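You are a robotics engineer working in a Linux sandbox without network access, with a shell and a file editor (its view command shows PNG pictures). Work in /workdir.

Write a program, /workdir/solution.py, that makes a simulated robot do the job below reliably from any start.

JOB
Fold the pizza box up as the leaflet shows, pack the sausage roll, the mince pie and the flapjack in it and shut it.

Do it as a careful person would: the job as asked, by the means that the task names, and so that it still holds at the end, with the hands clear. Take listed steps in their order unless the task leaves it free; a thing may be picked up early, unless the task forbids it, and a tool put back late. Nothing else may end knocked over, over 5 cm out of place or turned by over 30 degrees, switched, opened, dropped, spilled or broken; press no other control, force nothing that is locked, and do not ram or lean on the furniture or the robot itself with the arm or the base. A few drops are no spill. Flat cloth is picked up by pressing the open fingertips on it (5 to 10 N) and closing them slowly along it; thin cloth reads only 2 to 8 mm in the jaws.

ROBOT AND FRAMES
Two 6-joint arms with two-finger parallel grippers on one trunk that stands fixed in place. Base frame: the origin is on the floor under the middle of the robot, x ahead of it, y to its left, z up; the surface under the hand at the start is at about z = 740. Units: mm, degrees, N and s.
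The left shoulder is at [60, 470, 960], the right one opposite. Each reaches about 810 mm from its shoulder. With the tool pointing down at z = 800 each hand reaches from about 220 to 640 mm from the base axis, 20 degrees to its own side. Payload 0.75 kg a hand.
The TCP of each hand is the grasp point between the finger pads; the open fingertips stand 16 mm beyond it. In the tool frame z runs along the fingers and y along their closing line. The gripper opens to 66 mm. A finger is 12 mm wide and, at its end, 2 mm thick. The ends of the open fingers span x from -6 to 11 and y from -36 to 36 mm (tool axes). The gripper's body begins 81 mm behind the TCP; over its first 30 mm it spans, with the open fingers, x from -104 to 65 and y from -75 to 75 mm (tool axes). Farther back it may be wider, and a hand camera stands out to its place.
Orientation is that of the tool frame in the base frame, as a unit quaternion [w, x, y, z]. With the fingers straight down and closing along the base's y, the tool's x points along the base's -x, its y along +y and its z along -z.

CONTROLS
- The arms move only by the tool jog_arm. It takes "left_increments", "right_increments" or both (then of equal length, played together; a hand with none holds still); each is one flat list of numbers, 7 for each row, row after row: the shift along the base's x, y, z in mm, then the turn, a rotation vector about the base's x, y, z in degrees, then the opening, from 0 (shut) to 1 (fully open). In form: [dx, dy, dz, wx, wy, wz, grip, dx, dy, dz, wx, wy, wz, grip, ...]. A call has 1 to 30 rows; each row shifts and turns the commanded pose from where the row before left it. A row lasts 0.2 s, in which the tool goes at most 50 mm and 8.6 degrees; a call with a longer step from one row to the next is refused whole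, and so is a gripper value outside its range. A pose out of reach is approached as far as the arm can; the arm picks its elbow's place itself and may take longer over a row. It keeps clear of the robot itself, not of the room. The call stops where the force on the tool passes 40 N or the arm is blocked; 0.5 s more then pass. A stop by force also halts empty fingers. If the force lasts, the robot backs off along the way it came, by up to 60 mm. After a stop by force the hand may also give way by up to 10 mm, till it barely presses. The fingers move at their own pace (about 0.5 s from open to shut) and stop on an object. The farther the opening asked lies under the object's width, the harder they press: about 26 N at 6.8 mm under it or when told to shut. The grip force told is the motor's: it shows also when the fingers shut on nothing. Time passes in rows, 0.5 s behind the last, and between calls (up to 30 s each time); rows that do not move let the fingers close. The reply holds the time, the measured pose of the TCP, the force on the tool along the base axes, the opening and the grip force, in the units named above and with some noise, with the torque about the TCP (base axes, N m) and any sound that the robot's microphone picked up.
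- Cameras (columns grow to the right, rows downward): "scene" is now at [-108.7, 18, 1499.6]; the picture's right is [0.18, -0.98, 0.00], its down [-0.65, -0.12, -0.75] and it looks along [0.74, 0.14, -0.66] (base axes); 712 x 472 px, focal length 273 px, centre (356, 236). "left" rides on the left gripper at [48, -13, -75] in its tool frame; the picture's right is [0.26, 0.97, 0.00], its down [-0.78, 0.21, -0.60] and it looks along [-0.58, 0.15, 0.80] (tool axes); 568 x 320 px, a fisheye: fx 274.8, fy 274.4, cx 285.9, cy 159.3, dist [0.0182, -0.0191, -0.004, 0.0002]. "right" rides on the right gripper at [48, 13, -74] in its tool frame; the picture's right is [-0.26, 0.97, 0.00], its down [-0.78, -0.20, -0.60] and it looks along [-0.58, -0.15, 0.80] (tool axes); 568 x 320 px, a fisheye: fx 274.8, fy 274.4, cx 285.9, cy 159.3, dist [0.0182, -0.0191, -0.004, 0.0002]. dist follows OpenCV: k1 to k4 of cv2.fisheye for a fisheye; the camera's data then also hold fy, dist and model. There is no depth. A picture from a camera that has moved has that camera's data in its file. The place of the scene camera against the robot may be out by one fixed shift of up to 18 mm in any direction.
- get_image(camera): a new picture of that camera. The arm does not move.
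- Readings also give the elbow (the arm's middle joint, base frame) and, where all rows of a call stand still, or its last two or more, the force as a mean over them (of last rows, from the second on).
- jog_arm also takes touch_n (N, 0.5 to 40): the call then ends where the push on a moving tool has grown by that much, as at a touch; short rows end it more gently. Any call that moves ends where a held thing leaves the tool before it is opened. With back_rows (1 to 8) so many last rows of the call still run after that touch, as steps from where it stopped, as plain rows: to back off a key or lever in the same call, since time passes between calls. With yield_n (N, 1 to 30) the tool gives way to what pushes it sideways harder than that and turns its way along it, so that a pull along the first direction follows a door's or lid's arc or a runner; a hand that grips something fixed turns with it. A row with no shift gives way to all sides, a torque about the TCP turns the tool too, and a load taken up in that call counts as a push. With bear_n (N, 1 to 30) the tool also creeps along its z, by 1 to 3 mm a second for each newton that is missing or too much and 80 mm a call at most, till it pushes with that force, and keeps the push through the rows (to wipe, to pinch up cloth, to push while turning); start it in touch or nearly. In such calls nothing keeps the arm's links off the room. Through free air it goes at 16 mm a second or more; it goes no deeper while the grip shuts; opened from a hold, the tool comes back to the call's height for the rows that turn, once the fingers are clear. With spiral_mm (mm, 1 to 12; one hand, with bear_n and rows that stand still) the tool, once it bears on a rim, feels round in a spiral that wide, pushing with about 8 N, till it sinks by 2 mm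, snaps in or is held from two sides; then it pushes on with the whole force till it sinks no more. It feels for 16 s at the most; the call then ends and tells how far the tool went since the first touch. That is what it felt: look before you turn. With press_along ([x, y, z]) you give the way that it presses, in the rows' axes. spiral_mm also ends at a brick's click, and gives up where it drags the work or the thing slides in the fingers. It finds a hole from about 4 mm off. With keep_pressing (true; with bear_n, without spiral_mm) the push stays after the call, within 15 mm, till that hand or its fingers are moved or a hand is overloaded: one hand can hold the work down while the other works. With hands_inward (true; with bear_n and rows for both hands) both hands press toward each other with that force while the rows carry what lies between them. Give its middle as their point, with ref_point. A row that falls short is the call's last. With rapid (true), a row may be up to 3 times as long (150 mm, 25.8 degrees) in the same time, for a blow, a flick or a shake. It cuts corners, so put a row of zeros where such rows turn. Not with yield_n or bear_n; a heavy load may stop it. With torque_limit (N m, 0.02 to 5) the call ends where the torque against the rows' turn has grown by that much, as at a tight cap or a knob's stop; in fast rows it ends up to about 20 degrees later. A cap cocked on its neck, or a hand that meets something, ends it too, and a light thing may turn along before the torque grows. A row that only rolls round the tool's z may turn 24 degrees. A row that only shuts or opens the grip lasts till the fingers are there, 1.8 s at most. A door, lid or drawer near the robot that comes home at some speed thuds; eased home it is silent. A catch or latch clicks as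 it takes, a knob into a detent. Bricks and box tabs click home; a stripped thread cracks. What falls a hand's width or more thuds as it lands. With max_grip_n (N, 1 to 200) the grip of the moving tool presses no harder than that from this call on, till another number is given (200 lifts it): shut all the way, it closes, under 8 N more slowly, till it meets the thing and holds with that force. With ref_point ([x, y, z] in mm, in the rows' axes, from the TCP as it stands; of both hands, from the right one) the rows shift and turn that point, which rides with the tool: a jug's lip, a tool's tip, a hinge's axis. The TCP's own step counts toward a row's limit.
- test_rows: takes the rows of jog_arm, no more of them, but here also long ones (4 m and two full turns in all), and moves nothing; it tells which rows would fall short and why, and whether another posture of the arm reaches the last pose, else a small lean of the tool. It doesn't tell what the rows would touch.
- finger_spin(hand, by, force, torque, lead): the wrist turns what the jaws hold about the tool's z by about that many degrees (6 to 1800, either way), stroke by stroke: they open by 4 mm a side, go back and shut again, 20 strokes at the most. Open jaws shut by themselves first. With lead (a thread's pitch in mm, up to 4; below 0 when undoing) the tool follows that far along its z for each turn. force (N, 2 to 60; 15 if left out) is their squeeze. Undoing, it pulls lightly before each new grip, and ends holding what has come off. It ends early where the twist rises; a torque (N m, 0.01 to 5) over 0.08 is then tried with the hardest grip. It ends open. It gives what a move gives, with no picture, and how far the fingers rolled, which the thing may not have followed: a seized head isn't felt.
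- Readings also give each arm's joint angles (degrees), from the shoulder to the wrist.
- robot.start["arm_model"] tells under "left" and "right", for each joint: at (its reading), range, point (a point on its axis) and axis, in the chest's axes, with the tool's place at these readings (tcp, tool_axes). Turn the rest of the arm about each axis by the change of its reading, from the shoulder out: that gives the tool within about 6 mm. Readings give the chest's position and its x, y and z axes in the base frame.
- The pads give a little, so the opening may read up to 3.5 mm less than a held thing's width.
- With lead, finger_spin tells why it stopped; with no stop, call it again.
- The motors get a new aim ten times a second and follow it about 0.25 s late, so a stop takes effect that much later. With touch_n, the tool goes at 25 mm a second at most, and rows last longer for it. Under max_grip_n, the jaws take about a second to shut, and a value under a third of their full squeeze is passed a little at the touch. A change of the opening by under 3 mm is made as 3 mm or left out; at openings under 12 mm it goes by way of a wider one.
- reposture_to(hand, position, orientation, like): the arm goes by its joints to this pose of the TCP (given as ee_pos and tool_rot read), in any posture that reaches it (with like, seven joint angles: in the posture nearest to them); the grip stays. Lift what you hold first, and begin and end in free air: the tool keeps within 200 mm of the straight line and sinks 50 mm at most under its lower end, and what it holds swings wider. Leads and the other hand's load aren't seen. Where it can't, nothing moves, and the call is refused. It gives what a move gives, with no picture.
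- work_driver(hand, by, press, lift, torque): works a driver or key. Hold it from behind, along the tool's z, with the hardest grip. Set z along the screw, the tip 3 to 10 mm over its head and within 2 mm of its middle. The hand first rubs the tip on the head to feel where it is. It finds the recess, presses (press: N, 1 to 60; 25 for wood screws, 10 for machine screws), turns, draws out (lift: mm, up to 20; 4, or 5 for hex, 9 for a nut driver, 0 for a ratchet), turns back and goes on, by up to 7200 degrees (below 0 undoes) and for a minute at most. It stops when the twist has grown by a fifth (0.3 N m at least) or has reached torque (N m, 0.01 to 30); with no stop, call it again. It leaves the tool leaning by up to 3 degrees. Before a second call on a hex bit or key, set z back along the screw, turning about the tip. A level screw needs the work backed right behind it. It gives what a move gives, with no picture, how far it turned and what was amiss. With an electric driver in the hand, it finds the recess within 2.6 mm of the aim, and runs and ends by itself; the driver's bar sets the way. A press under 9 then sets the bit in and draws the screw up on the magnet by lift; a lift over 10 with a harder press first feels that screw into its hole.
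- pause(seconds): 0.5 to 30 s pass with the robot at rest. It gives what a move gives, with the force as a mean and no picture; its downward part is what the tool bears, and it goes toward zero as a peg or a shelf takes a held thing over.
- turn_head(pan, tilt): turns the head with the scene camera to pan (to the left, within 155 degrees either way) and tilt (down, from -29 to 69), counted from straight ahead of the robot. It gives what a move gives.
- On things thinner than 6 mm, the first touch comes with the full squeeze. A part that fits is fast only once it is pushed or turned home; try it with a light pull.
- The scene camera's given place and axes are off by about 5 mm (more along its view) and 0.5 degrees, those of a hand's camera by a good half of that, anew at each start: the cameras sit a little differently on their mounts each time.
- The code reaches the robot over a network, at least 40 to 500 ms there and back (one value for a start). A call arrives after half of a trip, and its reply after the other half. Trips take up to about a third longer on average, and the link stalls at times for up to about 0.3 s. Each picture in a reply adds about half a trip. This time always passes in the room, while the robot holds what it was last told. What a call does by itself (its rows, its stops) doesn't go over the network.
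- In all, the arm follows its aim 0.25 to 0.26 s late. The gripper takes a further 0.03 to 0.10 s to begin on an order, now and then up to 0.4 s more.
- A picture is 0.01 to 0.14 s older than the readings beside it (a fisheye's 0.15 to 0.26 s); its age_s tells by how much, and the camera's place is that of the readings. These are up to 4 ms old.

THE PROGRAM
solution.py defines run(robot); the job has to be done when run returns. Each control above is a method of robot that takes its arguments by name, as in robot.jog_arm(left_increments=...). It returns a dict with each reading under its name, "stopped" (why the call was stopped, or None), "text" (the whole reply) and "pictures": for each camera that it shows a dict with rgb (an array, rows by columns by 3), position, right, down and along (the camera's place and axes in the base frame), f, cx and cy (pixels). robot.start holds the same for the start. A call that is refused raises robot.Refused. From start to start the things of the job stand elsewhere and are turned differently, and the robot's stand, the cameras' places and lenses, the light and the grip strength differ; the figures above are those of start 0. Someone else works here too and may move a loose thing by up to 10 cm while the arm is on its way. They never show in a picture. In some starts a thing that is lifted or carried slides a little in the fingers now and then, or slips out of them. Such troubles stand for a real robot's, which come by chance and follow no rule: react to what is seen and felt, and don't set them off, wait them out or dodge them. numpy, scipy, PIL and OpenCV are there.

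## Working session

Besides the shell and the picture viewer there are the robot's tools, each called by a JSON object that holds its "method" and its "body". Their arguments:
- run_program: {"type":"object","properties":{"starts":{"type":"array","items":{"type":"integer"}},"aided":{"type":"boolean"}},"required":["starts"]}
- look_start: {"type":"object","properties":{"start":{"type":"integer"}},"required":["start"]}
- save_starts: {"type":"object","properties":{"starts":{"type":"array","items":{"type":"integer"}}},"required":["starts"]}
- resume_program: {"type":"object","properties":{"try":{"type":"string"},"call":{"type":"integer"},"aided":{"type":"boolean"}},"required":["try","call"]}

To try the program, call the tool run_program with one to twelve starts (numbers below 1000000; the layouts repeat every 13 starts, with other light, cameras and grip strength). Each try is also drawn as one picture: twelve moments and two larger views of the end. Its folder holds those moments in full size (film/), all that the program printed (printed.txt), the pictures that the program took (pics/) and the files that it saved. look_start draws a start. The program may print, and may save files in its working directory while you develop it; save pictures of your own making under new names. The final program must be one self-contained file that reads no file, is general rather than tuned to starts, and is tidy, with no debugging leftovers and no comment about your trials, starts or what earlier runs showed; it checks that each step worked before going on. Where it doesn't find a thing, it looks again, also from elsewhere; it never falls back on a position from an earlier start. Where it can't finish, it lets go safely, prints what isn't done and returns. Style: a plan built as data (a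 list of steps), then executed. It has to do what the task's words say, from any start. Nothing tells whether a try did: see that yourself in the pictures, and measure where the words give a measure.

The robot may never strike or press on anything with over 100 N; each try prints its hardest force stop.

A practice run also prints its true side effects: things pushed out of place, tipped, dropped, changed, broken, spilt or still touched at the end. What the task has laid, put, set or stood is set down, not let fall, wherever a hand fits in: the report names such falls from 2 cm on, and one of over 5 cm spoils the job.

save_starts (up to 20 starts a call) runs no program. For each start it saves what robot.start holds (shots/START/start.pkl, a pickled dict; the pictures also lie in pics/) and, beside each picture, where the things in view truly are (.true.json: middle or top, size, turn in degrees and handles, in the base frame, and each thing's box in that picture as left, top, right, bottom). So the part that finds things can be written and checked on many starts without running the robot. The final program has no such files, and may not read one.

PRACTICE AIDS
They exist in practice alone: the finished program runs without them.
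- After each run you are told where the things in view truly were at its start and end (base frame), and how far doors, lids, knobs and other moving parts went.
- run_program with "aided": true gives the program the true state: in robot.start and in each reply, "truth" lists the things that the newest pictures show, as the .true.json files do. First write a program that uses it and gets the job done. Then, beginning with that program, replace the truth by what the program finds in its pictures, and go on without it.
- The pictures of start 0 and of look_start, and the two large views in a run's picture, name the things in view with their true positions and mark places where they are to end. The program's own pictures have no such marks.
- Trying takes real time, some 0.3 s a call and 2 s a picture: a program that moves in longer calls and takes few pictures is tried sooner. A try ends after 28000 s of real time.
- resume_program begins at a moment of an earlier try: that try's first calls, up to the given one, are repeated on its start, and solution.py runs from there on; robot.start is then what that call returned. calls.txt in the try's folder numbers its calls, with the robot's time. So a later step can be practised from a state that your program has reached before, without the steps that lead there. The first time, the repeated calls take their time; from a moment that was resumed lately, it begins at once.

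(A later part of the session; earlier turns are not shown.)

```bash
cd /workdir; cat src/a_geometry.py src/b_blank.py
```

```text
"""Fold a pizza box as its leaflet shows, pack three bakes in it and shut it.

The job is a list of steps (PLAN, at the end); each is carried out, looked at and repeated if it did not take.
Card is found by fitting the edges of a hinged model of the blank to the pictures. The same fit tells
how far the arms and cameras are off their readings. Units: mm, degrees, N, s.
"""
import re
from copy import deepcopy
from dataclasses import dataclass, field
from itertools import product

import cv2
import numpy as np
from scipy.spatial.transform import Rotation

X, Y, Z = np.eye(3)
ZERO = np.zeros(3)
HANDS = ("left", "right")
TABLE = 740.0


# ---------------------------------------------------------------- geometry

def vec(*values):
    return np.array(values, float)


def unit(v):
    return v / (np.linalg.norm(v, axis=-1, keepdims=True) + 1e-12)


def cs(angle):
    return np.cos(np.radians(angle)), np.sin(np.radians(angle))


def wrap(angle, period=360):
    return (angle + period / 2) % period - period / 2


def rot(axis, angle):
    c, s = cs(angle)
    x, y, z = axis
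    return c * np.eye(3) + s * np.array([[0, -z, y], [z, 0, -x], [-y, x, 0]]) + (1 - c) * np.outer(axis, axis)


def from_rotvec(turn):
    return rot(unit(turn), np.linalg.norm(turn))


def rotvec(R):
    return np.degrees(Rotation.from_matrix(R).as_rotvec())


def frame(z, y, toward):
    """Tool axes with the fingers along z, closing along y, and x on the side `toward`."""
    y = y * np.sign(np.cross(y, z) @ toward)
    return np.c_[np.cross(y, z), y, z]


def tool(heading, lean=0, roll=0):
    """Fingers down, camera facing `heading`; `lean` tips the fingers that way and `roll` to the left of it."""
    return rot(Z, heading) @ rot(X, roll) @ rot(Y, -lean) @ np.diag([-1.0, 1, -1])


# ---------------------------------------------------------------- arm kinematics

SHOULDER = {"left": vec(60, 470, 960), "right": vec(60, -470, 960)}
MIRROR = {"left": -1, "right": 1}
LINKS = np.array([(0, 0, 0), (59.55, 0, 300), (0, 0, 200), (0, 0, 100), (0, 0, 104.7), (0, 0, 95.05)])
MASSES = vec(0, 0.8, 0.4, 0.3, 0.2, 0.6)
LOWEST, HIGHEST = vec(-175, -104, 2, -175, -105, -175), vec(175, 66, 178, 175, 124, 175)
FINGERTIP = 16


def chain(hand, q):
    """TCP, tool axes, and a point and the direction of every joint's axis."""
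    twist = MIRROR[hand] * Z
    p, R, points, axes = SHOULDER[hand], np.eye(3), [], []
    for angle, axis, link in zip(q, (twist, Y, Y, twist, Y, twist), LINKS):
        points.append(p)
        axes.append(R @ axis)
        R = R @ rot(axis, angle)
        p = p + R @ link
    return p, R, np.array(points), np.array(axes)


def forward(hand, q):
    return chain(hand, q)[:2]


def inverse(hand, p, R, near=None):
    """Joint angles for a TCP pose (the wrist posture nearest to `near`), or None out of reach."""
    w = p - LINKS[4:, 2].sum() * R[:, 2] - SHOULDER[hand]
    upper, fore, bend = np.hypot(59.55, 300), 300, np.arctan2(59.55, 300)
    if w @ w > (upper + fore) ** 2:
        return None
    base = np.arctan2(w[1], w[0])
    elbow = np.arccos((w @ w - upper ** 2 - fore ** 2) / (2 * upper * fore))
    lift = np.arctan2(np.hypot(*w[:2]), w[2]) - np.arctan2(fore * np.sin(elbow), upper + fore * np.cos(elbow)) - bend
    M = (rot(Z, np.degrees(base)) @ rot(Y, np.degrees(lift + elbow + bend))).T @ R
    a, b, c = np.arctan2(M[1, 2], M[0, 2]), np.arccos(np.clip(M[2, 2], -1, 1)), np.arctan2(M[2, 1], -M[2, 0])
    s = MIRROR[hand]
    postures = [wrap(np.degrees([s * base, lift, elbow + bend, s * (a + flip), b * np.cos(flip), s * (c + flip)]))
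                for flip in (0, np.pi)]
    return postures[0] if near is None else min(postures, key=lambda q: np.abs(q - near).sum())


def gravity(hand, q):
    """Torque of the arm's weight on each joint, N m."""
    _, _, points, axes = chain(hand, q)
    middles = np.vstack([(points[:-1] + points[1:]) / 2, points[5]])
    moments = [np.cross(MASSES[j:] @ (middles[j:] - points[j]), -9.81e-3 * Z) for j in range(6)]
    return (axes * moments).sum(1)


def read_pose(reply, hand):
    w, x, y, z = reply[hand + "_tool_rot"]
    return vec(*reply[hand + "_ee_pos"]), Rotation.from_quat([x, y, z, w]).as_matrix()


def read_joints(reply, hand):
    joints = np.delete(vec(*reply[hand + "_joint angles"]), 2)
    exact = inverse(hand, *read_pose(reply, hand), joints)
    return joints if exact is None or np.abs(exact - joints).max() > 1 else exact


# ---------------------------------------------------------------- the blank
# Box frame: origin on the table under the middle of the base, y toward the front wall, x toward the far side.

CARD = 3.0


class Panel:
    """A flat piece of the blank. The first edge of `outline` is its crease; `cut` lists the edges that are cut."""

    def __init__(self, parent, outline, cut, mirrored=False):
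        self.parent, self.cut = parent, cut
        self.outline = np.array(outline, float) * (-1 if mirrored else 1, 1)
        self.along = np.roll(self.outline, -1, 0) - self.outline
        normals = unit(np.c_[self.along[:, 1], -self.along[:, 0]])
        self.normals = normals * np.sign(normals[0] @ (self.outline[0] - self.outline.mean(0)))
        self.pivot = vec(*self.outline[0], CARD / 2)
        self.axis = np.cross(Z, vec(*self.normals[0], 0))

    def covers(self, points, margin=0.0):
        return (((points[:, None, :2] - self.outline) * self.normals).sum(2) < margin).all(1)


def trapezium(y0, half0, y1, half1):
    return [(-half0, y0), (half0, y0), (half1, y1), (-half1, y1)]


def make_panels():
    panels = {
        "base": Panel(None, trapezium(-86.6, 81.4, 86.6, 81.4), ()),
        "front": Panel("base", trapezium(86.6, 81.6, 131.7, 81.6), (1, 3)),
        "top": Panel("front", trapezium(131.7, 79, 138.3, 79), ()),
        "inner": Panel("top", trapezium(138.3, 78.7, 181.6, 75.6), (1, 3)),
        "back": Panel("base", trapezium(-86.6, 81.6, -131.7, 81.6), (1, 3)),
        "lid": Panel("back", trapezium(-131.7, 77, -294, 77), ()),
        "flap": Panel("lid", trapezium(-294, 72.8, -332.3, 60.5), (1, 2, 3)),
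    }
    for side, mirrored in (("near", True), ("far", False)):
        def add(name, parent, outline, cut):
            panels[f"{side} {name}"] = Panel(parent, outline, cut, mirrored)
        add("side", "base", [(81.4, -83.2), (81.4, 83.2), (126.4, 83.2), (126.4, -83.2)], (2,))
        add("front ear", f"{side} side",
            [(84.4, 83.2), (124.3, 83.2), (124.3, 122.2), (114, 142.1), (84.4, 142.1)], (1, 2, 3, 4))
        add("back ear", f"{side} side",
            [(84.4, -83.2), (124.7, -83.2), (124.7, -115.4), (114.6, -135.9), (84.4, -135.9)], (1, 2, 3, 4))
        add("wing", "lid", [(77, -289.3), (77, -138), (83, -139.5), (92.1, -145.5), (104, -158.9), (114.2, -178.4),
                            (114.2, -274.2)], (2, 3, 4, 5, 6))
    return panels


PANELS = make_panels()
CREASES = [name for name in PANELS if name != "base"]
INNER_END = [((-24, 181.6), (24, 181.6))] + [((s * a, y), (s * b, y)) for s in (-1, 1)
                                             for a, b, y in ((29, 60, 184.6), (65, 75.6, 181.6))]


def lineage(name):
    """The creases that carry a panel."""
    return [] if name == "base" else [name] + lineage(PANELS[name].parent)


def fold_up(angles):
    """Rotation and shift that take each panel from the flat blank to its place in the box frame."""
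    places = {"base": (np.eye(3), ZERO)}
    for name in CREASES:
        panel = PANELS[name]
        R, t = places[panel.parent]
        turn = rot(panel.axis, angles[name])
        places[name] = R @ turn, t + R @ (panel.pivot - turn @ panel.pivot)
    return places


def edge_samples(spacing=5.0):
    """Points along the cuts and creases of the flat blank, on either face: panel, place, outward normal, face, crease."""
    edges = [("inner", vec(*a), vec(*b) - a, vec(0, 1), False) for a, b in INNER_END]
    for name in CREASES:
        panel = PANELS[name]
        edges += [(name, panel.outline[i], panel.along[i], panel.normals[i], i == 0) for i in (0, *panel.cut)]
    rows = []
    for name, start, along, normal, crease in edges:
        count = max(2, int(np.linalg.norm(along) / spacing))
        rows += [(CREASES.index(name), vec(*start + along * k, CARD * (face > 0)), vec(*normal, 0), face, crease)
                 for k in np.arange(1, count) / count for face in (1, -1)]
    return [np.array(column) for column in zip(*rows)]


SAMPLES = edge_samples()
NAMES = np.array(CREASES)
CARRIES = np.array([[crease in lineage(name) for crease in CREASES] for name in CREASES])


def visible_edges(angles, eye):
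    """The edge points of the folded blank that are seen from `eye`: panel, place and direction (box frame)."""
    places = fold_up(angles)
    panel, flat, outward, face, crease = SAMPLES
    R, t = (np.array([places[name][k] for name in CREASES])[panel] for k in (0, 1))
    bend = np.array([angles[name] for name in CREASES])[panel]
    mitre = crease * face * CARD / 2 * np.tan(np.radians(np.clip(bend, 0, 110) / 2))
    points = np.einsum("nij,nj->ni", R, flat - mitre[:, None] * outward) + t
    outward, normal = np.einsum("nij,nj->ni", R, outward), R[:, :, 2] * face[:, None]
    parent = np.array([places[PANELS[name].parent][0][:, 2] for name in CREASES])[panel] * face[:, None]
    ray = unit(eye - points)
    faces_eye = [(ray * n).sum(1) > 0.1 for n in (normal, np.where(crease[:, None], parent, outward))]
    seen = (faces_eye[0] | faces_eye[1]) & (~crease | (bend > 25))
    for name, (turn, shift) in places.items():
        start, way = (points - shift) @ turn, ray @ turn
        depth = (CARD / 2 - start[:, 2]) / (way[:, 2] + 1e-9)
        seen &= (depth < 0.5) | ~PANELS[name].covers(start + depth[:, None] * way, 1.0) | (NAMES[panel] == name)
    return panel[seen], points[seen], np.cross(outward, normal)[seen]
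```

```bash
cd /workdir; cat src/c_picture.py src/d_belief.py
```

```text
# ---------------------------------------------------------------- pictures

CONTRAST = np.float32([[0.3, 0.5, 0.2], [0, 1.2, -1.2], [1.2, -1.2, 0]])
EDGE_WEIGHT = 0.12
FINGER_HULL = np.array([*product((-8, 13), (-2, 5), [18]), *product((-22, 30), (-1, 36), [-58])], float)


class Picture:
    """A camera picture with its lens. `position` and `axes` (right, down, along) are set by the belief.

    `clear` marks where edges count: away from the own fingers and, with `card_only`, from all that is dark or grey.
    """

    def __init__(self, camera, data, reply, card_only=True):
        self.camera, self.data = camera, data
        self.joints = read_joints(reply, camera) if camera in HANDS else np.zeros(0)
        p, R = read_pose(reply, camera) if camera in HANDS else (ZERO, np.eye(3))
        self.position, self.axes = vec(*data["position"]), np.c_[data["right"], data["down"], data["along"]]
        self.mount = R.T @ (self.position - p), R.T @ self.axes
        self.rgb = cv2.GaussianBlur(np.asarray(data["rgb"], np.float32), (0, 0), 0.8)
        self.colour = np.log(self.rgb + 12) @ CONTRAST.T
        red, _, blue = self.rgb.transpose(2, 0, 1)
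        warm = ((red - blue > 0.2 * red + 6) & (red > 50)) | (red > 200)
        other = cv2.morphologyEx(np.uint8(~warm & card_only), cv2.MORPH_OPEN, np.ones((5, 5), np.uint8))
        for side in (1, -1) if camera in HANDS else ():
            corners = p + (FINGER_HULL + reply[camera + "_width"] / 2 * Y) * (1, side, 1) @ R.T
            points = np.vstack([*(corners + k * (corner - corners) for corner in corners for k in (0, 0.25, 0.5))])
            cv2.fillConvexPoly(other, cv2.convexHull(np.int32(self.project(points))), 1)
        self.clear = 1 - cv2.dilate(other, np.ones((7, 7), np.uint8)).astype(np.float32)

    def project(self, points):
        x, y, z = np.moveaxis((points - self.position) @ self.axes, -1, 0)
        d = self.data
        if "dist" in d:
            radius = np.hypot(x, y) + 1e-9
            angle = np.arctan2(radius, z)
            scale = angle * np.polyval([*d["dist"][::-1], 1], np.minimum(angle, 1.3) ** 2) / radius
        else:
            scale = 1 / np.maximum(z, 1)
        return np.stack([d["cx"] + d["f"] * x * scale, d["cy"] + d.get("fy", d["f"]) * y * scale], -1)

    @staticmethod
    def sample(image, pixels):
        pixels = pixels.astype(np.float32)
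        return cv2.remap(image, pixels[..., 0], pixels[..., 1], cv2.INTER_LINEAR)

    def project_edges(self, points, along):
        """Pixels and normals of edge points, and how far a shift of each point moves it along its normal."""
        pixels = self.project(points)
        normals = unit(self.project(points + 0.1 * along) - pixels)[:, ::-1] * (1, -1)
        slope = [((self.project(points + 0.01 * e) - pixels) * normals).sum(1) * 100 for e in (X, Y, Z)]
        return pixels, normals, np.stack(slope, 1)

    def edges(self, pixels, normals, reach, keep=6):
        """Offsets and strengths (0 to 1) of the steps in colour along each normal."""
        steps = np.arange(-reach - 2, reach + 2.1, 0.5)
        line = pixels[:, None] + steps[:, None] * normals[:, None]
        across = 1.5 * normals[:, None, ::-1] * (1, -1)
        colour = sum(self.sample(self.colour, line + k * across) for k in (-1, 0, 1)) / 3
        contrast = np.linalg.norm(colour[:, :-4] - colour[:, 4:], axis=2)
        left, middle, right = contrast[:, :-2], contrast[:, 1:-1], contrast[:, 2:]
        peak = (middle > left) & (middle >= right) & (self.sample(self.clear, line)[:, 3:-3] > 0.99)
        strength = np.clip((peak * middle - 0.03) / 0.1, 0, 1)
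        offsets = steps[3:-3] + 0.25 * np.clip((left - right) / (left - 2 * middle + right - 1e-9), -1, 1)
        best = np.argsort(-strength * np.exp(-(offsets / reach) ** 2), 1)[:, :keep]
        return np.take_along_axis(offsets, best, 1), np.take_along_axis(strength, best, 1)

    def search(self, outline, spots, turns, blur):
        """How well edges run along `outline(turn)` at each spot: the best score there, and its turn."""
        gx, gy = (cv2.Sobel(self.colour, cv2.CV_32F, dx, 1 - dx) / 4 for dx in (1, 0))
        power = (gx ** 2 + gy ** 2).sum(2)
        field = np.dstack([(gx ** 2 - gy ** 2).sum(2), 2 * (gx * gy).sum(2)])
        field = cv2.GaussianBlur(field * (self.clear / (power + 0.08 ** 2))[..., None], (0, 0), blur)
        scores = []
        for turn in turns:
            points, along = outline(turn)
            nx, ny = self.project_edges(spots.mean(0) + points, along)[1].T
            seen = self.sample(field, self.project(spots[:, None] + points))
            scores.append((seen * np.c_[nx ** 2 - ny ** 2, 2 * nx * ny]).sum(2).mean(1))
        return np.max(scores, 0), np.array(turns)[np.argmax(scores, 0)]


def best_places(spots, scores, turns, count, apart):
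    """The highest peaks of a search, as (x, y, turn)."""
    places = []
    for _ in range(count):
        best = scores.argmax()
        places.append(vec(*spots[best, :2], turns[best]))
        scores = np.where(np.linalg.norm(spots - spots[best], axis=1) < apart, -np.inf, scores)
    return places


def match_edges(A, offsets, strength, start, spread, tries):
    """Find z (unit normal prior) that moves the samples by A z onto edges, searching `spread` around `start`.

    Returns z, the information gained on it and how well each sample then lies on an edge.
    """
    basis = np.linalg.svd(A, full_matrices=False)[2][:16].T
    B, first = A @ basis, basis.T @ start
    z = first + spread * np.random.default_rng(0).normal(size=(tries, len(first))) * (np.arange(tries) > 0)[:, None]
    doubt = spread * np.linalg.norm(A, axis=1)
    for share in np.geomspace(0.4, 0.01, 12):
        width = np.hypot(share * doubt, 0.9)
        miss = offsets - ((z - first) @ B.T)[..., None]
        pull = strength * np.exp(-0.5 * np.minimum((miss / width[:, None]) ** 2, 50))
        total = pull.sum(2)
        hits = total / (total + 0.15)
        trust = EDGE_WEIGHT * hits / (0.3 + 0.15 * width) ** 2
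        step = (pull * miss).sum(2) / (total + 1e-9)
        H = (B.T * trust[:, None]) @ B + np.eye(len(first))
        z = z + np.linalg.solve(H, ((trust * step) @ B - z)[..., None])[..., 0]
    best = np.argmax(4 * EDGE_WEIGHT * hits.sum(1) - (z ** 2).sum(1) / 2)
    return start + basis @ (z[best] - first), (A.T * trust[best]) @ A, hits[best]


@dataclass
class Fit:
    """`share` of the `count` edge points lie on edges of the pictures; `worst` is that share in the poorest picture."""
    state: np.ndarray
    covariance: np.ndarray
    share: float = 0.0
    worst: float = 0.0
    count: int = 0
    score: float = -np.inf


def fit_edges(pictures, predict, mean, covariance):
    """Slide a model onto the edges of the pictures, from coarse to fine.

    `predict(picture, state)` gives the pixels and normals of the model's edges, and how the state moves them.
    """
    L, z = np.linalg.cholesky(covariance), np.zeros(len(mean))
    for spread, tries in ((1, 24), (0.25, 8), (0.05, 1), (0, 1)):
        parts = []
        for picture in pictures:
            pixels, normals, J = predict(picture, mean + L @ z)
            use = picture.sample(picture.clear, pixels[:, None])[:, 0] > 0.99
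            if use.any():
                A = J[use] @ L
                reach = min(60, 3 + 2.5 * spread * np.linalg.norm(A, axis=1).max())
                parts.append((A, *picture.edges(pixels[use], normals[use], reach)))
        if not parts:
            return Fit(mean, covariance)
        z, information, hits = match_edges(*map(np.concatenate, zip(*parts)), z, spread, tries)
    covariance = L @ np.linalg.inv(information + np.eye(len(z))) @ L.T
    worst = min((own.sum() + 15) / (len(own) + 15) for own in np.split(hits, np.cumsum([len(A) for A, *_ in parts])))
    return Fit(mean + L @ z, covariance, hits.mean(), worst, len(hits), (hits - 0.3).sum() / 2 - z @ z / 2)
# ---------------------------------------------------------------- what is known

ARM_ERRORS = [3, 3, 3.5, 0.2, 0.2, 0.2, 0.9, 0.8, 0.8, 2.3, 2.3, 2.3]
DOUBTS = {"box": [100, 100, 90], **{name: [0.5] for name in CREASES},
          "scene": [10, 10, 12, 0.5, 0.5, 0.5], "left": ARM_ERRORS, "right": ARM_ERRORS}
OWNER = np.array([name for name, doubts in DOUBTS.items() for _ in doubts])
SLOT = {name: np.flatnonzero(OWNER == name) for name in DOUBTS}
BENDS = np.flatnonzero(np.isin(OWNER, CREASES))
ON_TABLE = np.isin(OWNER, [name for name in CREASES if PANELS[name].parent == "base"])


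class Belief:
    """Mean and covariance of the box's place (x, y, turn), its creases, each camera's mount and each joint's zero."""

    def __init__(self):
        self.state = np.zeros(len(OWNER))
        self.covariance = np.diag(np.concatenate(list(DOUBTS.values())) ** 2)

    def __getitem__(self, name):
        values = self.state[SLOT[name]]
        return values[0] if name in CREASES else values

    def doubt(self, name):
        return np.sqrt(self.covariance.diagonal()[SLOT[name]].max())

    def expect(self, name, value, doubt):
        slot = SLOT[name]
        self.state[slot] = value
        self.covariance[slot] = self.covariance[:, slot] = 0
        self.covariance[slot, slot] = np.square(doubt)

    def loosen(self, name, doubt):
        self.covariance[SLOT[name], SLOT[name]] += np.square(doubt)

    def box_frame(self, state=None):
        x, y, turn = (self.state if state is None else state)[SLOT["box"]]
        return vec(x, y, TABLE), rot(Z, turn)

    def aim(self, picture, state=None):
        """Put a picture's camera where it truly was; returns its mount's axes and its joints' points and axes."""
        error = (self.state if state is None else state)[SLOT[picture.camera]]
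        p, R, points, axes = ZERO, np.eye(3), np.zeros((0, 3)), np.zeros((0, 3))
        if picture.camera in HANDS:
            p, R, points, axes = chain(picture.camera, picture.joints + error[6:])
        picture.position = p + R @ (picture.mount[0] + error[:3])
        picture.axes = R @ from_rotvec(error[3:6]) @ picture.mount[1]
        return R, points, axes

    def predict(self, picture, state):
        """Where the model's edges lie in a picture: pixels, normals, and how the state moves them along these."""
        mount, joint_points, joint_axes = self.aim(picture, state)
        origin, R = self.box_frame(state)
        angles = dict(zip(CREASES, state[BENDS]))
        panels, points, along = visible_edges(angles, R.T @ (picture.position - origin))
        points, along = origin + points @ R.T, along @ R.T
        pixels, normals, slope = picture.project_edges(points, along)

        def turning(pivots, axes):
            return np.radians(np.cross(points, slope) @ axes.T - slope @ np.cross(axes, pivots).T)

        places = fold_up(angles)
        pivots = np.array([places[name][0] @ PANELS[name].pivot + places[name][1] for name in CREASES])
        axes = np.array([places[name][0] @ PANELS[name].axis for name in CREASES])
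        J = np.zeros((len(points), len(state)))
        J[:, SLOT["box"]] = np.c_[slope[:, :2], turning(origin, Z[None])]
        J[:, BENDS] = turning(origin + pivots @ R.T, axes @ R.T) * CARRIES[panels]
        J[:, SLOT[picture.camera]] = -np.c_[slope @ mount, turning(picture.position, mount.T),
                                            turning(joint_points, joint_axes)]
        return pixels, normals, J

    def update(self, pictures, guesses):
        """Take the best fit to the pictures, if it is a good one.

        `guesses` gives, by name, values to start from (the likeliest first) and their doubt.
        They are run through all together, then one name at a time. A wall that dips into the table is a shadow.
        """
        def fit(chosen):
            trial = deepcopy(self)
            for name, index in chosen.items():
                trial.expect(name, guesses[name][0][index], guesses[name][1])
            result = fit_edges(pictures, self.predict, trial.state, trial.covariance)
            result.score -= np.maximum(0, -2 - result.state[ON_TABLE]).sum()
            return result

        counts = {name: len(values) for name, (values, _) in guesses.items()}
        changes = [{name: int(k * count) for name, count in counts.items()} for k in np.arange(0, 1, 0.125)]
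        changes += [{name: index} for name, count in counts.items() for index in range(count)]
        best, chosen, tried = None, {}, []
        for change in changes:
            trial = {**chosen, **change}
            if trial not in tried:
                tried.append(trial)
                other = fit(trial)
                if best is None or other.score > best.score + 0.5:
                    best, chosen = other, trial
        good = best.count > 100 and best.share > 0.62 and best.worst > 0.45
        if good:
            self.state, self.covariance = best.state, best.covariance
        return good

    def search(self, picture):
        """The likeliest places on the table for the box as it is now folded."""
        spots = np.mgrid[260:600:7, -330:200:7, TABLE:TABLE + 1].reshape(3, -1).T

        def outline(turn):
            R = rot(Z, turn)
            _, points, along = visible_edges(dict(zip(CREASES, self.state[BENDS])),
                                             R.T @ (picture.position - spots.mean(0)))
            pick = np.linspace(0, len(points) - 1, 90).astype(int)
            return points[pick] @ R.T, along[pick] @ R.T

        return best_places(spots, *picture.search(outline, spots, range(-180, 180, 4), 2.0), 4, 15)
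```

```bash
cd /workdir; cat src/e_rig.py
```

```text
# ---------------------------------------------------------------- moving and looking

OPEN = 66
SAG = vec(0, 0.17, 0.16, 0, 0, 0)
FRICTION, LOAD_FRICTION = vec(0.17, 0, 0, 0.17, 0.2, 0.15), vec(0, 0.12, 0.12, 0, 0, 0)
GIVE = vec(0.7, 0.19, 0.2, 0.7, 0.6, 0.7)


class Trouble(Exception):
    """A move or a look went wrong."""


@dataclass
class To:
    """A waypoint: the middle between the fingertips, the tool's axes, the opening and the push on what is touched.

    What is left out stays as it was. The way there takes at least `rows` rows.
    """
    tip: np.ndarray = None
    R: np.ndarray = None
    width: float = None
    push: np.ndarray = None
    rows: int = 1


def wait(rows=2):
    return To(rows=rows)


def drawn_back(to, distance):
    return To(to.tip - distance * to.R[:, 2], to.R, to.width, to.push)


class Arm:
    """Turns true fingertip poses into commands, allowing for the joints' zero errors, sag, friction and give."""

    def __init__(self, hand, belief, reply):
        self.hand, self.belief = hand, belief
        self.width = reply[hand + "_width"]
        self.restart(reply)

    def restart(self, reply):
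        """Go on from where the arm has come to rest, which is a little under what it is told."""
        self.joints, self.way, self.push = read_joints(reply, self.hand), np.zeros(6), ZERO
        self.commanded = forward(self.hand, self.joints - SAG * gravity(self.hand, self.joints))
        self.tip, self.R = self.measured(reply)

    def measured(self, reply):
        p, R = forward(self.hand, read_joints(reply, self.hand) + self.belief[self.hand][6:])
        return p + FINGERTIP * R[:, 2], R

    def solve(self, tip, R):
        """The joint readings at which the fingertips truly are at this pose, or None."""
        q = inverse(self.hand, tip - FINGERTIP * R[:, 2], R)
        q = None if q is None else q - self.belief[self.hand][6:]
        return q if q is not None and (LOWEST < q).all() and (q < HIGHEST).all() else None

    def command(self, tip, R, push):
        """The joint angles to ask for. Near the end of its reach the tool leans away from the shoulder."""
        axis = unit(np.cross(R[:, 2], tip - SHOULDER[self.hand]))
        solutions = (self.solve(tip, rot(axis, lean) @ R) for lean in range(25))
        q = next((q for q in solutions if q is not None), None)
        if q is None:
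            raise Trouble(f"out of the {self.hand} arm's reach")
        turning = np.abs(q - self.joints) > 0.08
        self.way = np.where(turning, np.sign(q - self.joints), self.way)
        self.joints = np.where(turning, q, self.joints)
        self.tip, self.R, self.push = tip, R, push
        _, _, points, axes = chain(self.hand, q)
        weight = gravity(self.hand, q)
        lag = SAG * weight - self.way * (FRICTION + LOAD_FRICTION * np.abs(weight))
        return q - lag + GIVE * (np.cross(axes, tip - points) @ push) / 1000

    def rows(self, path, origin, axes, step):
        """Split waypoints, given in the frame (origin, axes), into rows of (tip, R, push, width) in the base frame."""
        rows = [(self.tip, self.R, self.push, self.width)]
        for to in path if isinstance(path, list) else [path]:
            tip, R, push, width = rows[-1]
            shift = ZERO if to.tip is None else origin + axes @ to.tip - tip
            turn = ZERO if to.R is None else rotvec(axes @ to.R @ R.T)
            more = ZERO if to.push is None else axes @ to.push - push
            wider = 0 if to.width is None else to.width - width
            length = np.linalg.norm(shift) + 3 * np.linalg.norm(more)
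            count = int(np.ceil(max(to.rows, length / step, np.linalg.norm(turn) / 6)))
            rows += [(tip + k * shift, from_rotvec(k * turn) @ R, push + k * more, width + k * wider)
                     for k in np.arange(1, count + 1) / count]
        return rows[1:]

    def increment(self, tip, R, push, width):
        p, R = forward(self.hand, self.command(tip, R, push))
        shift, turn = p - self.commanded[0], rotvec(R @ self.commanded[1].T)
        shift, turn = unit(shift) * min(np.linalg.norm(shift), 49), unit(turn) * min(np.linalg.norm(turn), 8.5)
        self.commanded, self.width = (self.commanded[0] + shift, from_rotvec(turn) @ self.commanded[1]), width
        return [float(value) for value in (*shift, *turn, np.clip(width / OPEN, 0, 1))]


class Rig:
    """The robot, moved in the box's frame, and the belief that its pictures keep up to date."""

    def __init__(self, robot):
        self.robot, self.reply, self.belief = robot, robot.start, Belief()
        self.arms = {hand: Arm(hand, self.belief, self.reply) for hand in HANDS}
        self.board, self.worked, self.packed = None, set(), set()
        self.clicks = self.attempt = 0

    def call(self, control, **arguments):
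        try:
            reply = getattr(self.robot, control)(**arguments)
        except self.robot.Refused as refusal:
            raise Trouble(str(refusal)) from refusal
        if "left_ee_pos" in reply:
            self.reply = reply
        self.clicks += str(reply.get("heard")).count("click")
        return reply

    def width(self, hand):
        return self.reply[hand + "_width"]

    def pose(self, hand):
        origin, axes = self.belief.box_frame()
        tip, R = self.arms[hand].measured(self.reply)
        return axes.T @ (tip - origin), axes.T @ R

    def local(self, tip, R):
        """A pose of the base frame in the box's frame."""
        origin, axes = self.belief.box_frame()
        return axes.T @ (tip - origin), axes.T @ R

    def posture(self, hand, to):
        origin, axes = self.belief.box_frame()
        return self.arms[hand].solve(origin + axes @ to.tip, axes @ to.R)

    def reaches(self, hand, to):
        return self.posture(hand, to) is not None

    def wrist_bend(self, hand, to):
        """A wrist that is nearly straight cannot steer the tool."""
        return self.posture(hand, to)[4] if self.reaches(hand, to) else 0

    def within_reach(self, hand, view):
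        """A view, drawn toward the hand's shoulder as far as it takes to reach it."""
        way = unit((self.local(SHOULDER[hand], np.eye(3))[0] - view.tip) * (1, 1, 0))
        views = (To(view.tip + distance * way, view.R, view.width) for distance in range(0, 240, 15))
        return next((nearer for nearer in views if self.reaches(hand, nearer)), view)

    def move(self, step=30, grip=None, carrying=False, **paths):
        """Play the hands' waypoints together. `grip` limits the squeeze from this move on.

        Card that springs off a finger stops the arm like a lost load; unless `carrying`, the move then goes on.
        """
        rows = {hand: self.arms[hand].rows(path, *self.belief.box_frame(), step) for hand, path in paths.items()}
        count, done = max(map(len, rows.values())), 0
        options = {} if grip is None else {"max_grip_n": grip}
        while done < count:
            batch = range(done, min(count, done + 30))
            increments = {f"{hand}_increments": [value for i in batch
                                                 for value in self.arms[hand].increment(*own[min(i, len(own) - 1)])]
                          for hand, own in rows.items()}
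            reply = self.call("jog_arm", **increments, **options)
            stop, done = reply["stopped"] or "", batch.stop
            if stop or "out of reach" in reply["text"]:
                for hand in rows:
                    self.arms[hand].restart(reply)
                if carrying or "left the tool" not in stop:
                    raise Trouble(stop or "a pose is out of reach")
                done = batch.start + int(re.search(r"row (\d+)", stop)[1]) - 1

    def travel(self, hand, to):
        """Go through free air by the joints."""
        arm, (origin, axes) = self.arms[hand], self.belief.box_frame()
        q = arm.command(origin + axes @ to.tip, axes @ to.R, ZERO)
        arm.commanded = p, R = forward(hand, q)
        x, y, z, w = Rotation.from_matrix(R).as_quat().tolist()
        reply = self.call("reposture_to", hand=hand, position=p.tolist(), orientation=[w, x, y, z],
                          like=np.insert(q, 2, 0).tolist())
        if reply["stopped"]:
            arm.restart(reply)
            raise Trouble(reply["stopped"])
        if to.width not in (None, arm.width):
            self.move(**{hand: To(width=to.width, rows=2)})

    def land(self, hand, tip, R, width, force):
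        """Come down on a spot from above and press on it."""
        self.travel(hand, To(tip + 80 * Z, R, width))
        self.move(**{hand: [To(tip + 30 * Z), To(tip + 8 * Z, rows=2), To(tip, rows=2), To(push=-force * Z, rows=2)]})

    def lift(self, hand, height=100):
        """Stop pressing and draw the fingers up and back."""
        tip, R = self.local(self.arms[hand].tip, self.arms[hand].R)
        self.move(**{hand: [To(push=ZERO, rows=2), To(tip + height * Z - 30 * R[:, 2])]})

    def hold(self, seconds):
        """Let time pass: a crease that is held bent keeps more of its bend."""
        while seconds > 0:
            self.call("pause", seconds=min(seconds, 30))
            seconds -= 30

    def picture(self, camera, card_only=True):
        picture = Picture(camera, self.call("get_image", camera=camera)["pictures"][camera], self.reply, card_only)
        self.belief.aim(picture)
        return picture

    def pictures(self, views):
        """Take the hands to those of their views that they reach, and pictures from there."""
        views = {hand: self.within_reach(hand, view) for hand, view in views.items()}
        hands = [hand for hand, view in views.items() if self.reaches(hand, view)]
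        for hand in hands:
            self.travel(hand, views[hand])
        self.hold(0.6)
        return [self.picture(camera) for camera in hands]

    def look(self, views, bent=None):
        """Measure the box anew. `bent` gives the angle that each crease just worked on may have reached."""
        belief = self.belief
        belief.loosen("box", vec(6, 6, 2))
        self.worked.update(bent or {})
        for name in CREASES:
            if name in self.worked:
                belief.loosen(name, 3)
            else:
                belief.expect(name, 0, 0.7)
        guesses = {name: (np.linspace(most, belief[name], 1 + int((abs(most - belief[name]) + 12) / 20)), 8)
                   for name, most in (bent or {}).items()}
        for _ in range(3):
            pictures = [*self.pictures(views), self.picture("scene")]
            if belief.update(pictures, guesses):
                return
            self.locate(pictures[-1], guesses)
        raise Trouble("the box is not seen")

    def locate(self, scene, guesses):
        """Find the box anywhere on the table."""
        self.belief.aim(scene)
        places = [self.belief["box"], *self.belief.search(scene)]
        return self.belief.update([scene], {"box": (places, vec(12, 12, 4)), **guesses})
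```

```bash
cd /workdir; cat src/f_tray.py
```

```text
# ---------------------------------------------------------------- finding and placing the blank

SIDES = {"near": -1, "far": 1}
OVER_TRAY = {"left": To(vec(0, 190, 160), tool(-90, 10), OPEN), "right": To(vec(0, -160, 160), tool(90, 10), OPEN)}
OVER_NEAR = {hand: To(to.tip - 70 * X, to.R, OPEN) for hand, to in OVER_TRAY.items()}


def swing(out, angle):
    """Direction and inner normal of a panel that lay flat toward `out` and is raised by `angle`."""
    c, s = cs(angle)
    return out * c + Z * s, Z * c - out * s


def finger(spot, R, toward, width=OPEN, push=ZERO, rows=1):
    """The waypoint that puts the finger on the side `toward` at `spot`."""
    return To(spot - np.sign(R[:, 1] @ toward) * width / 2 * R[:, 1], R, width, push, rows)


def corner(R):
    """How far the lower corner of a leaning fingertip lies under its middle."""
    return 6 * abs(R[2, 0]) * Z


def park(rig, hand):
    rig.travel(hand, To(*rig.local(vec(250, -440 * MIRROR[hand], 950), tool(0)), OPEN))


def find_blank(rig):
    for hand in HANDS:
        park(rig, hand)
    for pan, tilt in ((0, 54), (-20, 50), (20, 58)):
        rig.call("turn_head", pan=pan, tilt=tilt)
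        rig.hold(0.6)
        if rig.locate(rig.picture("scene"), {}):
            return


def calibrate(rig):
    """Look at the flat blank from many postures, which tells each joint's zero and each camera's mount."""
    pictures, middle = [], rig.belief.box_frame()[0] - 30 * Y
    for across, along, height, heading, lean, roll in ((-60, 170, 180, 0, 0, 0), (-110, 260, 120, 30, 15, 0),
                                                       (-40, 220, 130, 0, 10, 25), (-60, 160, 70, 10, 5, -10),
                                                       (-50, 200, 110, 90, 15, -10), (50, 270, 110, 90, 25, 15)):
        poses = {hand: (middle + vec(across, -s * along, height), tool(s * heading, lean, s * roll))
                 for hand, s in MIRROR.items()}
        pictures += rig.pictures({hand: To(*rig.local(*pose), OPEN) for hand, pose in poses.items()})
    for hand in HANDS:
        rig.belief.expect(hand, 0, ARM_ERRORS)
        rig.belief.update([picture for picture in pictures if picture.camera == hand], {})


def offset(rig, spot):
    """How far the box is from a spot: shift in its own frame, and turn."""
    x, y, turn = spot - rig.belief["box"]
    return rig.belief.box_frame()[1].T @ vec(x, y, 0), wrap(turn)


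def is_at(rig, spot):
    shift, turn = offset(rig, spot)
    return np.linalg.norm(shift) < 9 and abs(turn) < 3


def slid(rig, spot, tip, R, count=10):
    """Waypoints for a hand at (tip, R) that take the box along to a spot."""
    shift, turn = offset(rig, spot)
    return [To(k * shift + rot(Z, k * turn) @ tip, rot(Z, k * turn) @ R) for k in np.arange(1, count + 1) / count]


def drag_blank(rig, spot):
    """Slide the flat blank over the table, one hand on the base and one on the lid, where they get at them."""
    (origin, axes), turn = rig.belief.box_frame(), rig.belief["box"][2]
    holds = {"left": [(vec(x, y, 5), tool(-76 - turn, lean))
                      for x, y, lean in ((0, 15, 18), (0, 15, 33), (0, 65, 38), (-50, 70, 38))],
             "right": [(vec(x, y, 5), tool(60 - turn, 12)) for x, y in ((0, -255), (45, -160))]}
    paths = {}
    for hand, options in holds.items():
        tip, R = next((hold for hold in options if (origin + axes @ hold[0])[0] > 280 and rig.reaches(hand, To(*hold))),
                      options[-1])
        rig.land(hand, tip, R, 20, 12)
        path = slid(rig, spot, tip, R)
        paths[hand] = [To(push=7 * unit(path[-1].tip - tip) - 12 * Z, rows=2), *path, wait()]
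    rig.move(step=50, **paths)
    rig.belief.expect("box", spot, vec(6, 6, 3))
    for hand in HANDS:
        rig.lift(hand)


# ---------------------------------------------------------------- leaflet 2 to 5: sides, front ears, front wall

FRONT_GRIP, FRONT_AXES = vec(0, 85.5, 14), tool(0, 10)


def press_base(rig, hand, x, y):
    rig.land(hand, vec(x, y, 6), tool(-80, 40) if hand == "left" else tool(80, 35), 20, 20)


def prise_side(rig):
    """Squeeze the near side's edge toward a finger on the base until its crease buckles, and roll it up."""
    level = tool(90, 10)
    middle = vec(-98.4, -45, 2.5) + corner(level)

    def inner_share():
        force, torque = vec(*rig.reply["right_force"]), vec(*rig.reply["right_ft_torque"])
        axes = rig.belief.box_frame()[1]
        torque = torque - np.cross(FINGERTIP / 1000 * axes @ level[:, 2], force)
        return -torque @ axes[:, 1] / (OPEN / 2000 * max(force[2], 10))

    roll = -4.5
    rig.land("right", middle, rot(Y, roll) @ level, OPEN, 22)
    while inner_share() < 0.6 and roll < 1:
        roll += 0.7
        rig.move(right=To(R=rot(Y, roll) @ level))
    R = rot(Y, roll) @ level
    rig.move(right=[To(middle + 3 * X, width=40, push=-24 * Z), wait(4)], grip=16)
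    pivot, half = middle + OPEN / 2 * X, rig.width("right") / 2
    rig.move(right=[To(pivot - half * rot(Y, a) @ X, rot(Y, a) @ R) for a in range(5, 36, 5)])
    rig.move(right=[To(push=-8 * Z, rows=2), To(pivot - OPEN / 2 * rot(Y, 35) @ X, width=OPEN, rows=4),
                    To(push=ZERO, rows=2), To(middle + vec(-10, 0, 60), R)], grip=200)
    rig.belief.loosen("box", vec(10, 4, 0))


def tip_over(rig, hinge, out, pin, angle):
    """Pin a flat panel down beside its crease and tip the rest of the box up by the near side."""
    grip, R, axis = vec(-82, -45, 20), tool(90, 15 + 15 * out[1]), np.cross(out, Z)
    hinge = hinge + CARD / 2 * Z
    rig.travel("right", To(grip + 70 * Z, R, 44))
    rig.move(right=To(grip, rows=3))
    rig.land("left", pin, tool(-70, 30), 4, 22)
    rig.move(right=[To(width=0), wait(3)])

    def tipped(a, pull):
        turn = rot(axis, -a)
        return To(hinge + turn @ (grip - hinge), turn @ R, push=pull * turn @ Z)

    rig.move(right=[tipped(a, min(3, a / 5)) for a in range(5, angle + 1, 5)]
             + [tipped(a, 0) for a in range(angle - 5, -1, -5)] + [To(width=44), wait(), To(grip + 80 * Z)])
    rig.lift("left")


def tip_far_side(rig):
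    tip_over(rig, 81.4 * X, X, vec(81, 55, 5), 50)


def tip_front(rig):
    tip_over(rig, 86.6 * Y, Y, vec(0, 84, 5), 40)


def fold_side(rig, side):
    """Slip a finger under a side's raised edge, bend it far past upright and hold it there; farther at each try.

    Card keeps six tenths of the bend that it is held at. The push is eased as the crease gives.
    """
    s, name = SIDES[side], side + " side"
    out, start, goal = s * X, max(rig.belief[name] - 10, 17), 145 + 2 * rig.attempt
    hinge, R = vec(81.4 * s, -45, 0), tool(90, 20 + 5 * s, 18 * s)
    if rig.wrist_bend("right", To(hinge + 10 * Z, R)) < 8:
        hinge, R = hinge - 23 * Y, tool(90, 1, 18 * s)

    def flat(radius, height):
        return finger(hinge + radius * out + height * Z + corner(R), R, out, rows=2)

    def arc(angle, force=0.0, radius=None, axes=R):
        along, inward = swing(out, angle)
        radius = radius or np.interp(angle, (17, 45), (38, 30))
        return finger(hinge + 1.5 * Z + radius * along - 2 * inward, axes, out, push=force * inward)

    def play(angles, forces, right=()):
        rig.move(right=[*map(arc, angles, forces), *right],
                 left=[To(push=0.8 * f * cs(a)[1] * out - 20 * Z) for a, f in zip(angles, forces)])

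    def lag():
        """By how many degrees the finger is short of the goal."""
        tip, axes = rig.pose("right")
        return np.degrees((arc(goal, axes=axes).tip - tip) @ swing(out, goal)[1] / 30)

    press_base(rig, "left", -20 * s, 55)
    rig.travel("right", To(flat(54, 70).tip, R, OPEN))
    rig.move(right=[flat(54, 20), flat(54, 4), flat(54, 3), flat(45, 3), flat(38, 5)])
    up, down, force = np.linspace(start, goal, 20), np.arange(130, 50, -10), 8
    play(up, np.interp(up, (10, 45), (0, force)))
    for _ in range(9):
        force = np.clip(force + 0.22 * lag(), 2, 20)
        play([goal], [force])
        rig.hold(3.5)
    play(down, np.interp(down, (87, 150), (0, 7)), right=[arc(55, radius=40), arc(75, radius=110)])
    rig.lift("left")


def fold_ear(rig, side, end, sweep):
    """Sweep an ear inward, far past square, with one finger and hold it there."""
    s, e = SIDES[side], 1 if end == "front" else -1
    hand, other = HANDS[::e]
    inward, out = -s * X, e * Y
    hinge, radius = vec(82.5 * s, 83.2 * e, 0), 40 + 2 * e

    def at(across, along, height=10, push=ZERO, roll=0, width=40):
        R = tool(-90 * e, 25 + 7 * s, -roll * s * e)
        return finger(hinge + across * inward + along * out + height * Z, R, -inward, width, push)

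    def arc(angle, force=0):
        """Outside the box the hand rolls toward it, and opens so far that the idle finger stays within the ear."""
        c, sn = cs(angle)
        behind, roll = 2 + 5 * abs(sn), np.interp(angle, (-60, 50), (-12, 12))
        across = radius * sn - behind * c
        return at(across, radius * c + behind * sn, 10 + max(0, -roll), force * (c * inward - sn * out), roll,
                  max(40, 15 - across))

    if end == "front":
        press_base(rig, other, 0, -45)
    else:
        rig.land(other, vec(-35 * s, 25, 5), tool(-90, 12), 44, 22)
    start = min(0, rig.belief[f"{side} {end} ear"]) - 30
    rig.travel(hand, drawn_back(arc(start), 68))
    rig.move(**{hand: [wait(), arc(start), wait(1), *(arc(a, 2) for a in np.linspace(start + 15, 110, 13)),
                       arc(sweep + 8 * rig.attempt, 3)]}, step=20)
    rig.hold(30)
    path = [*map(arc, range(110, 69, -10)), at(35, 45, roll=12), at(35, 55, 62, roll=12)]
    if end == "front":
        path += [at(-25, -25, 62), at(-25, -25, 30), at(-8, -25, 30), at(2, -25, 30, 1.5 * inward), wait(),
                 at(-15, -25, 30), at(-15, -25, 70)]
    rig.move(**{hand: path}, step=20)
    rig.lift(other, 80)


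def raise_front(rig):
    """Slip a finger under the front wall's raised end and bend it upright."""
    R, hinge = tool(0, 10, -18), vec(0, 86.6, 1.5)

    def arc(angle, radius=80, force=0.0):
        along, inward = swing(Y, angle)
        return finger(hinge + radius * along - 2 * inward, R, Y, push=force * inward)

    press_base(rig, "right", 0, -30)
    rig.travel("left", To(arc(0, 110).tip + 70 * Z, R, OPEN))
    rig.move(left=[arc(4, 110), wait(), arc(6, 84), *(arc(a, force=min(3, a / 15)) for a in range(10, 96, 5))])
    rig.move(left=[*map(arc, (80, 65, 50, 40)), arc(40, 110), arc(60, 135)])
    rig.lift("right")


def rolled_over(rig):
    return rig.belief["top"] + rig.belief["inner"]


def rolling(front, rolled, roll=-25, width=50, force=0.0, clear=0):
    """The inner finger on the outside of the inner wall, which is `rolled` over from the line of the front wall."""
    crease = vec(0, 86.6, 1.5) + 45.1 * swing(Y, front)[0] + 6.6 * swing(Y, front + 0.6 * rolled)[0]
    along, inward = swing(Y, front + rolled)
    spot = crease + (28 * along - 2.5 * inward if front + rolled >= 96 else 43 * along + vec(0, 5, -15))
    return finger(spot - clear * inward, tool(0, 10, roll), -Y, width, force * inward)


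def roll_level(rig, upright, leaning):
    """Push the front wall to `upright`, then roll the inner wall over the ears while the front goes to `leaning`."""
    front, rolled = rig.belief["front"], rolled_over(rig)
    first = rolling(front, min(rolled, 60), clear=20)
    press_base(rig, "right", 0, -30)
    rig.travel("left", To(first.tip + 50 * Z, first.R, first.width))
    rig.move(left=[first, *(rolling(a, min(rolled, 60), force=2.5) for a in np.linspace(front, upright, 9)),
                   *(rolling(np.interp(a, (40, 90), (upright, leaning)), a, -25, 50 - a / 22, min(7, 3 + a / 8))
                     for a in np.arange(min(rolled, 60), 95, 9))])


def crease_inner(rig):
    """Break the wall top's creases in. Stiff ones push the front wall past upright and the ears out of place."""
    roll_level(rig, 87, 84)
    rig.move(left=[*(rolling(45 + 39 * k, 35 + 55 * k) for k in np.linspace(0.9, 0, 6)), rolling(45, 35, clear=30)])
    rig.lift("left", 40)
    rig.lift("right")


def roll_level_again(rig):
    """An inner wall that is bent far already gives no hold; the outer finger pushes the front wall itself upright."""
    def propping(front, width=OPEN, clear=0):
        along, inward = swing(Y, front)
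        return finger(vec(0, 86.6, 1.5) + 36 * along - (2 + clear) * inward, tool(0, 10, -28), Y, width,
                      (0 if clear else 2.5) * inward)

    front = rig.belief["front"]
    press_base(rig, "right", 0, -30)
    rig.travel("left", drawn_back(propping(front - 8, clear=8), 80))
    rig.move(left=[propping(front - 8, clear=8), *map(propping, np.linspace(front, 88, 8)),
                   *(propping(88, width) for width in (58, 50, 42))])


def stroke_tabs(rig):
    """With the front wall between the fingers: squeeze its layers together and stroke the tabs into their slots."""
    for _ in range(5):
        rig.move(left=[To(vec(0, 84, 11), width=0, push=-5 * Z, rows=4), wait(4)], grip=200)
        rig.move(left=[To(vec(0, 85, 11), rows=2), To(vec(0, 85, 7), push=-24 * Z, rows=6), wait()], grip=16)
        if rig.clicks >= 2:
            break
        rig.move(left=[To(push=ZERO, rows=3), To(width=14, rows=2), wait(), To(vec(0, 82, 11), rows=3)])
    rig.move(left=[To(push=ZERO, rows=2), To(width=44), wait(), To(vec(0, 85, 110))], grip=200)
    rig.lift("right")


def lock_front(rig):
    """Roll the inner wall over and down behind the ears."""
    if rolled_over(rig) < 70:
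        roll_level(rig, 87, 80)
    else:
        roll_level_again(rig)
    rig.clicks = 0
    rig.move(left=[rolling(80, 105, -20, 46, 7), rolling(81, 117, -12, 44, 7), rolling(83, 128, -5, 40, 7),
                   To(rolling(86, 135, 0, 36).tip, FRONT_AXES, 36, -8 * Z),
                   To(vec(0, 77, 12), width=26, push=-5 * Z, rows=3)])
    stroke_tabs(rig)


def seat_tabs(rig):
    press_base(rig, "right", 0, -30)
    rig.travel("left", To(FRONT_GRIP + 80 * Z, FRONT_AXES, 30))
    rig.move(left=To(FRONT_GRIP))
    stroke_tabs(rig)
```

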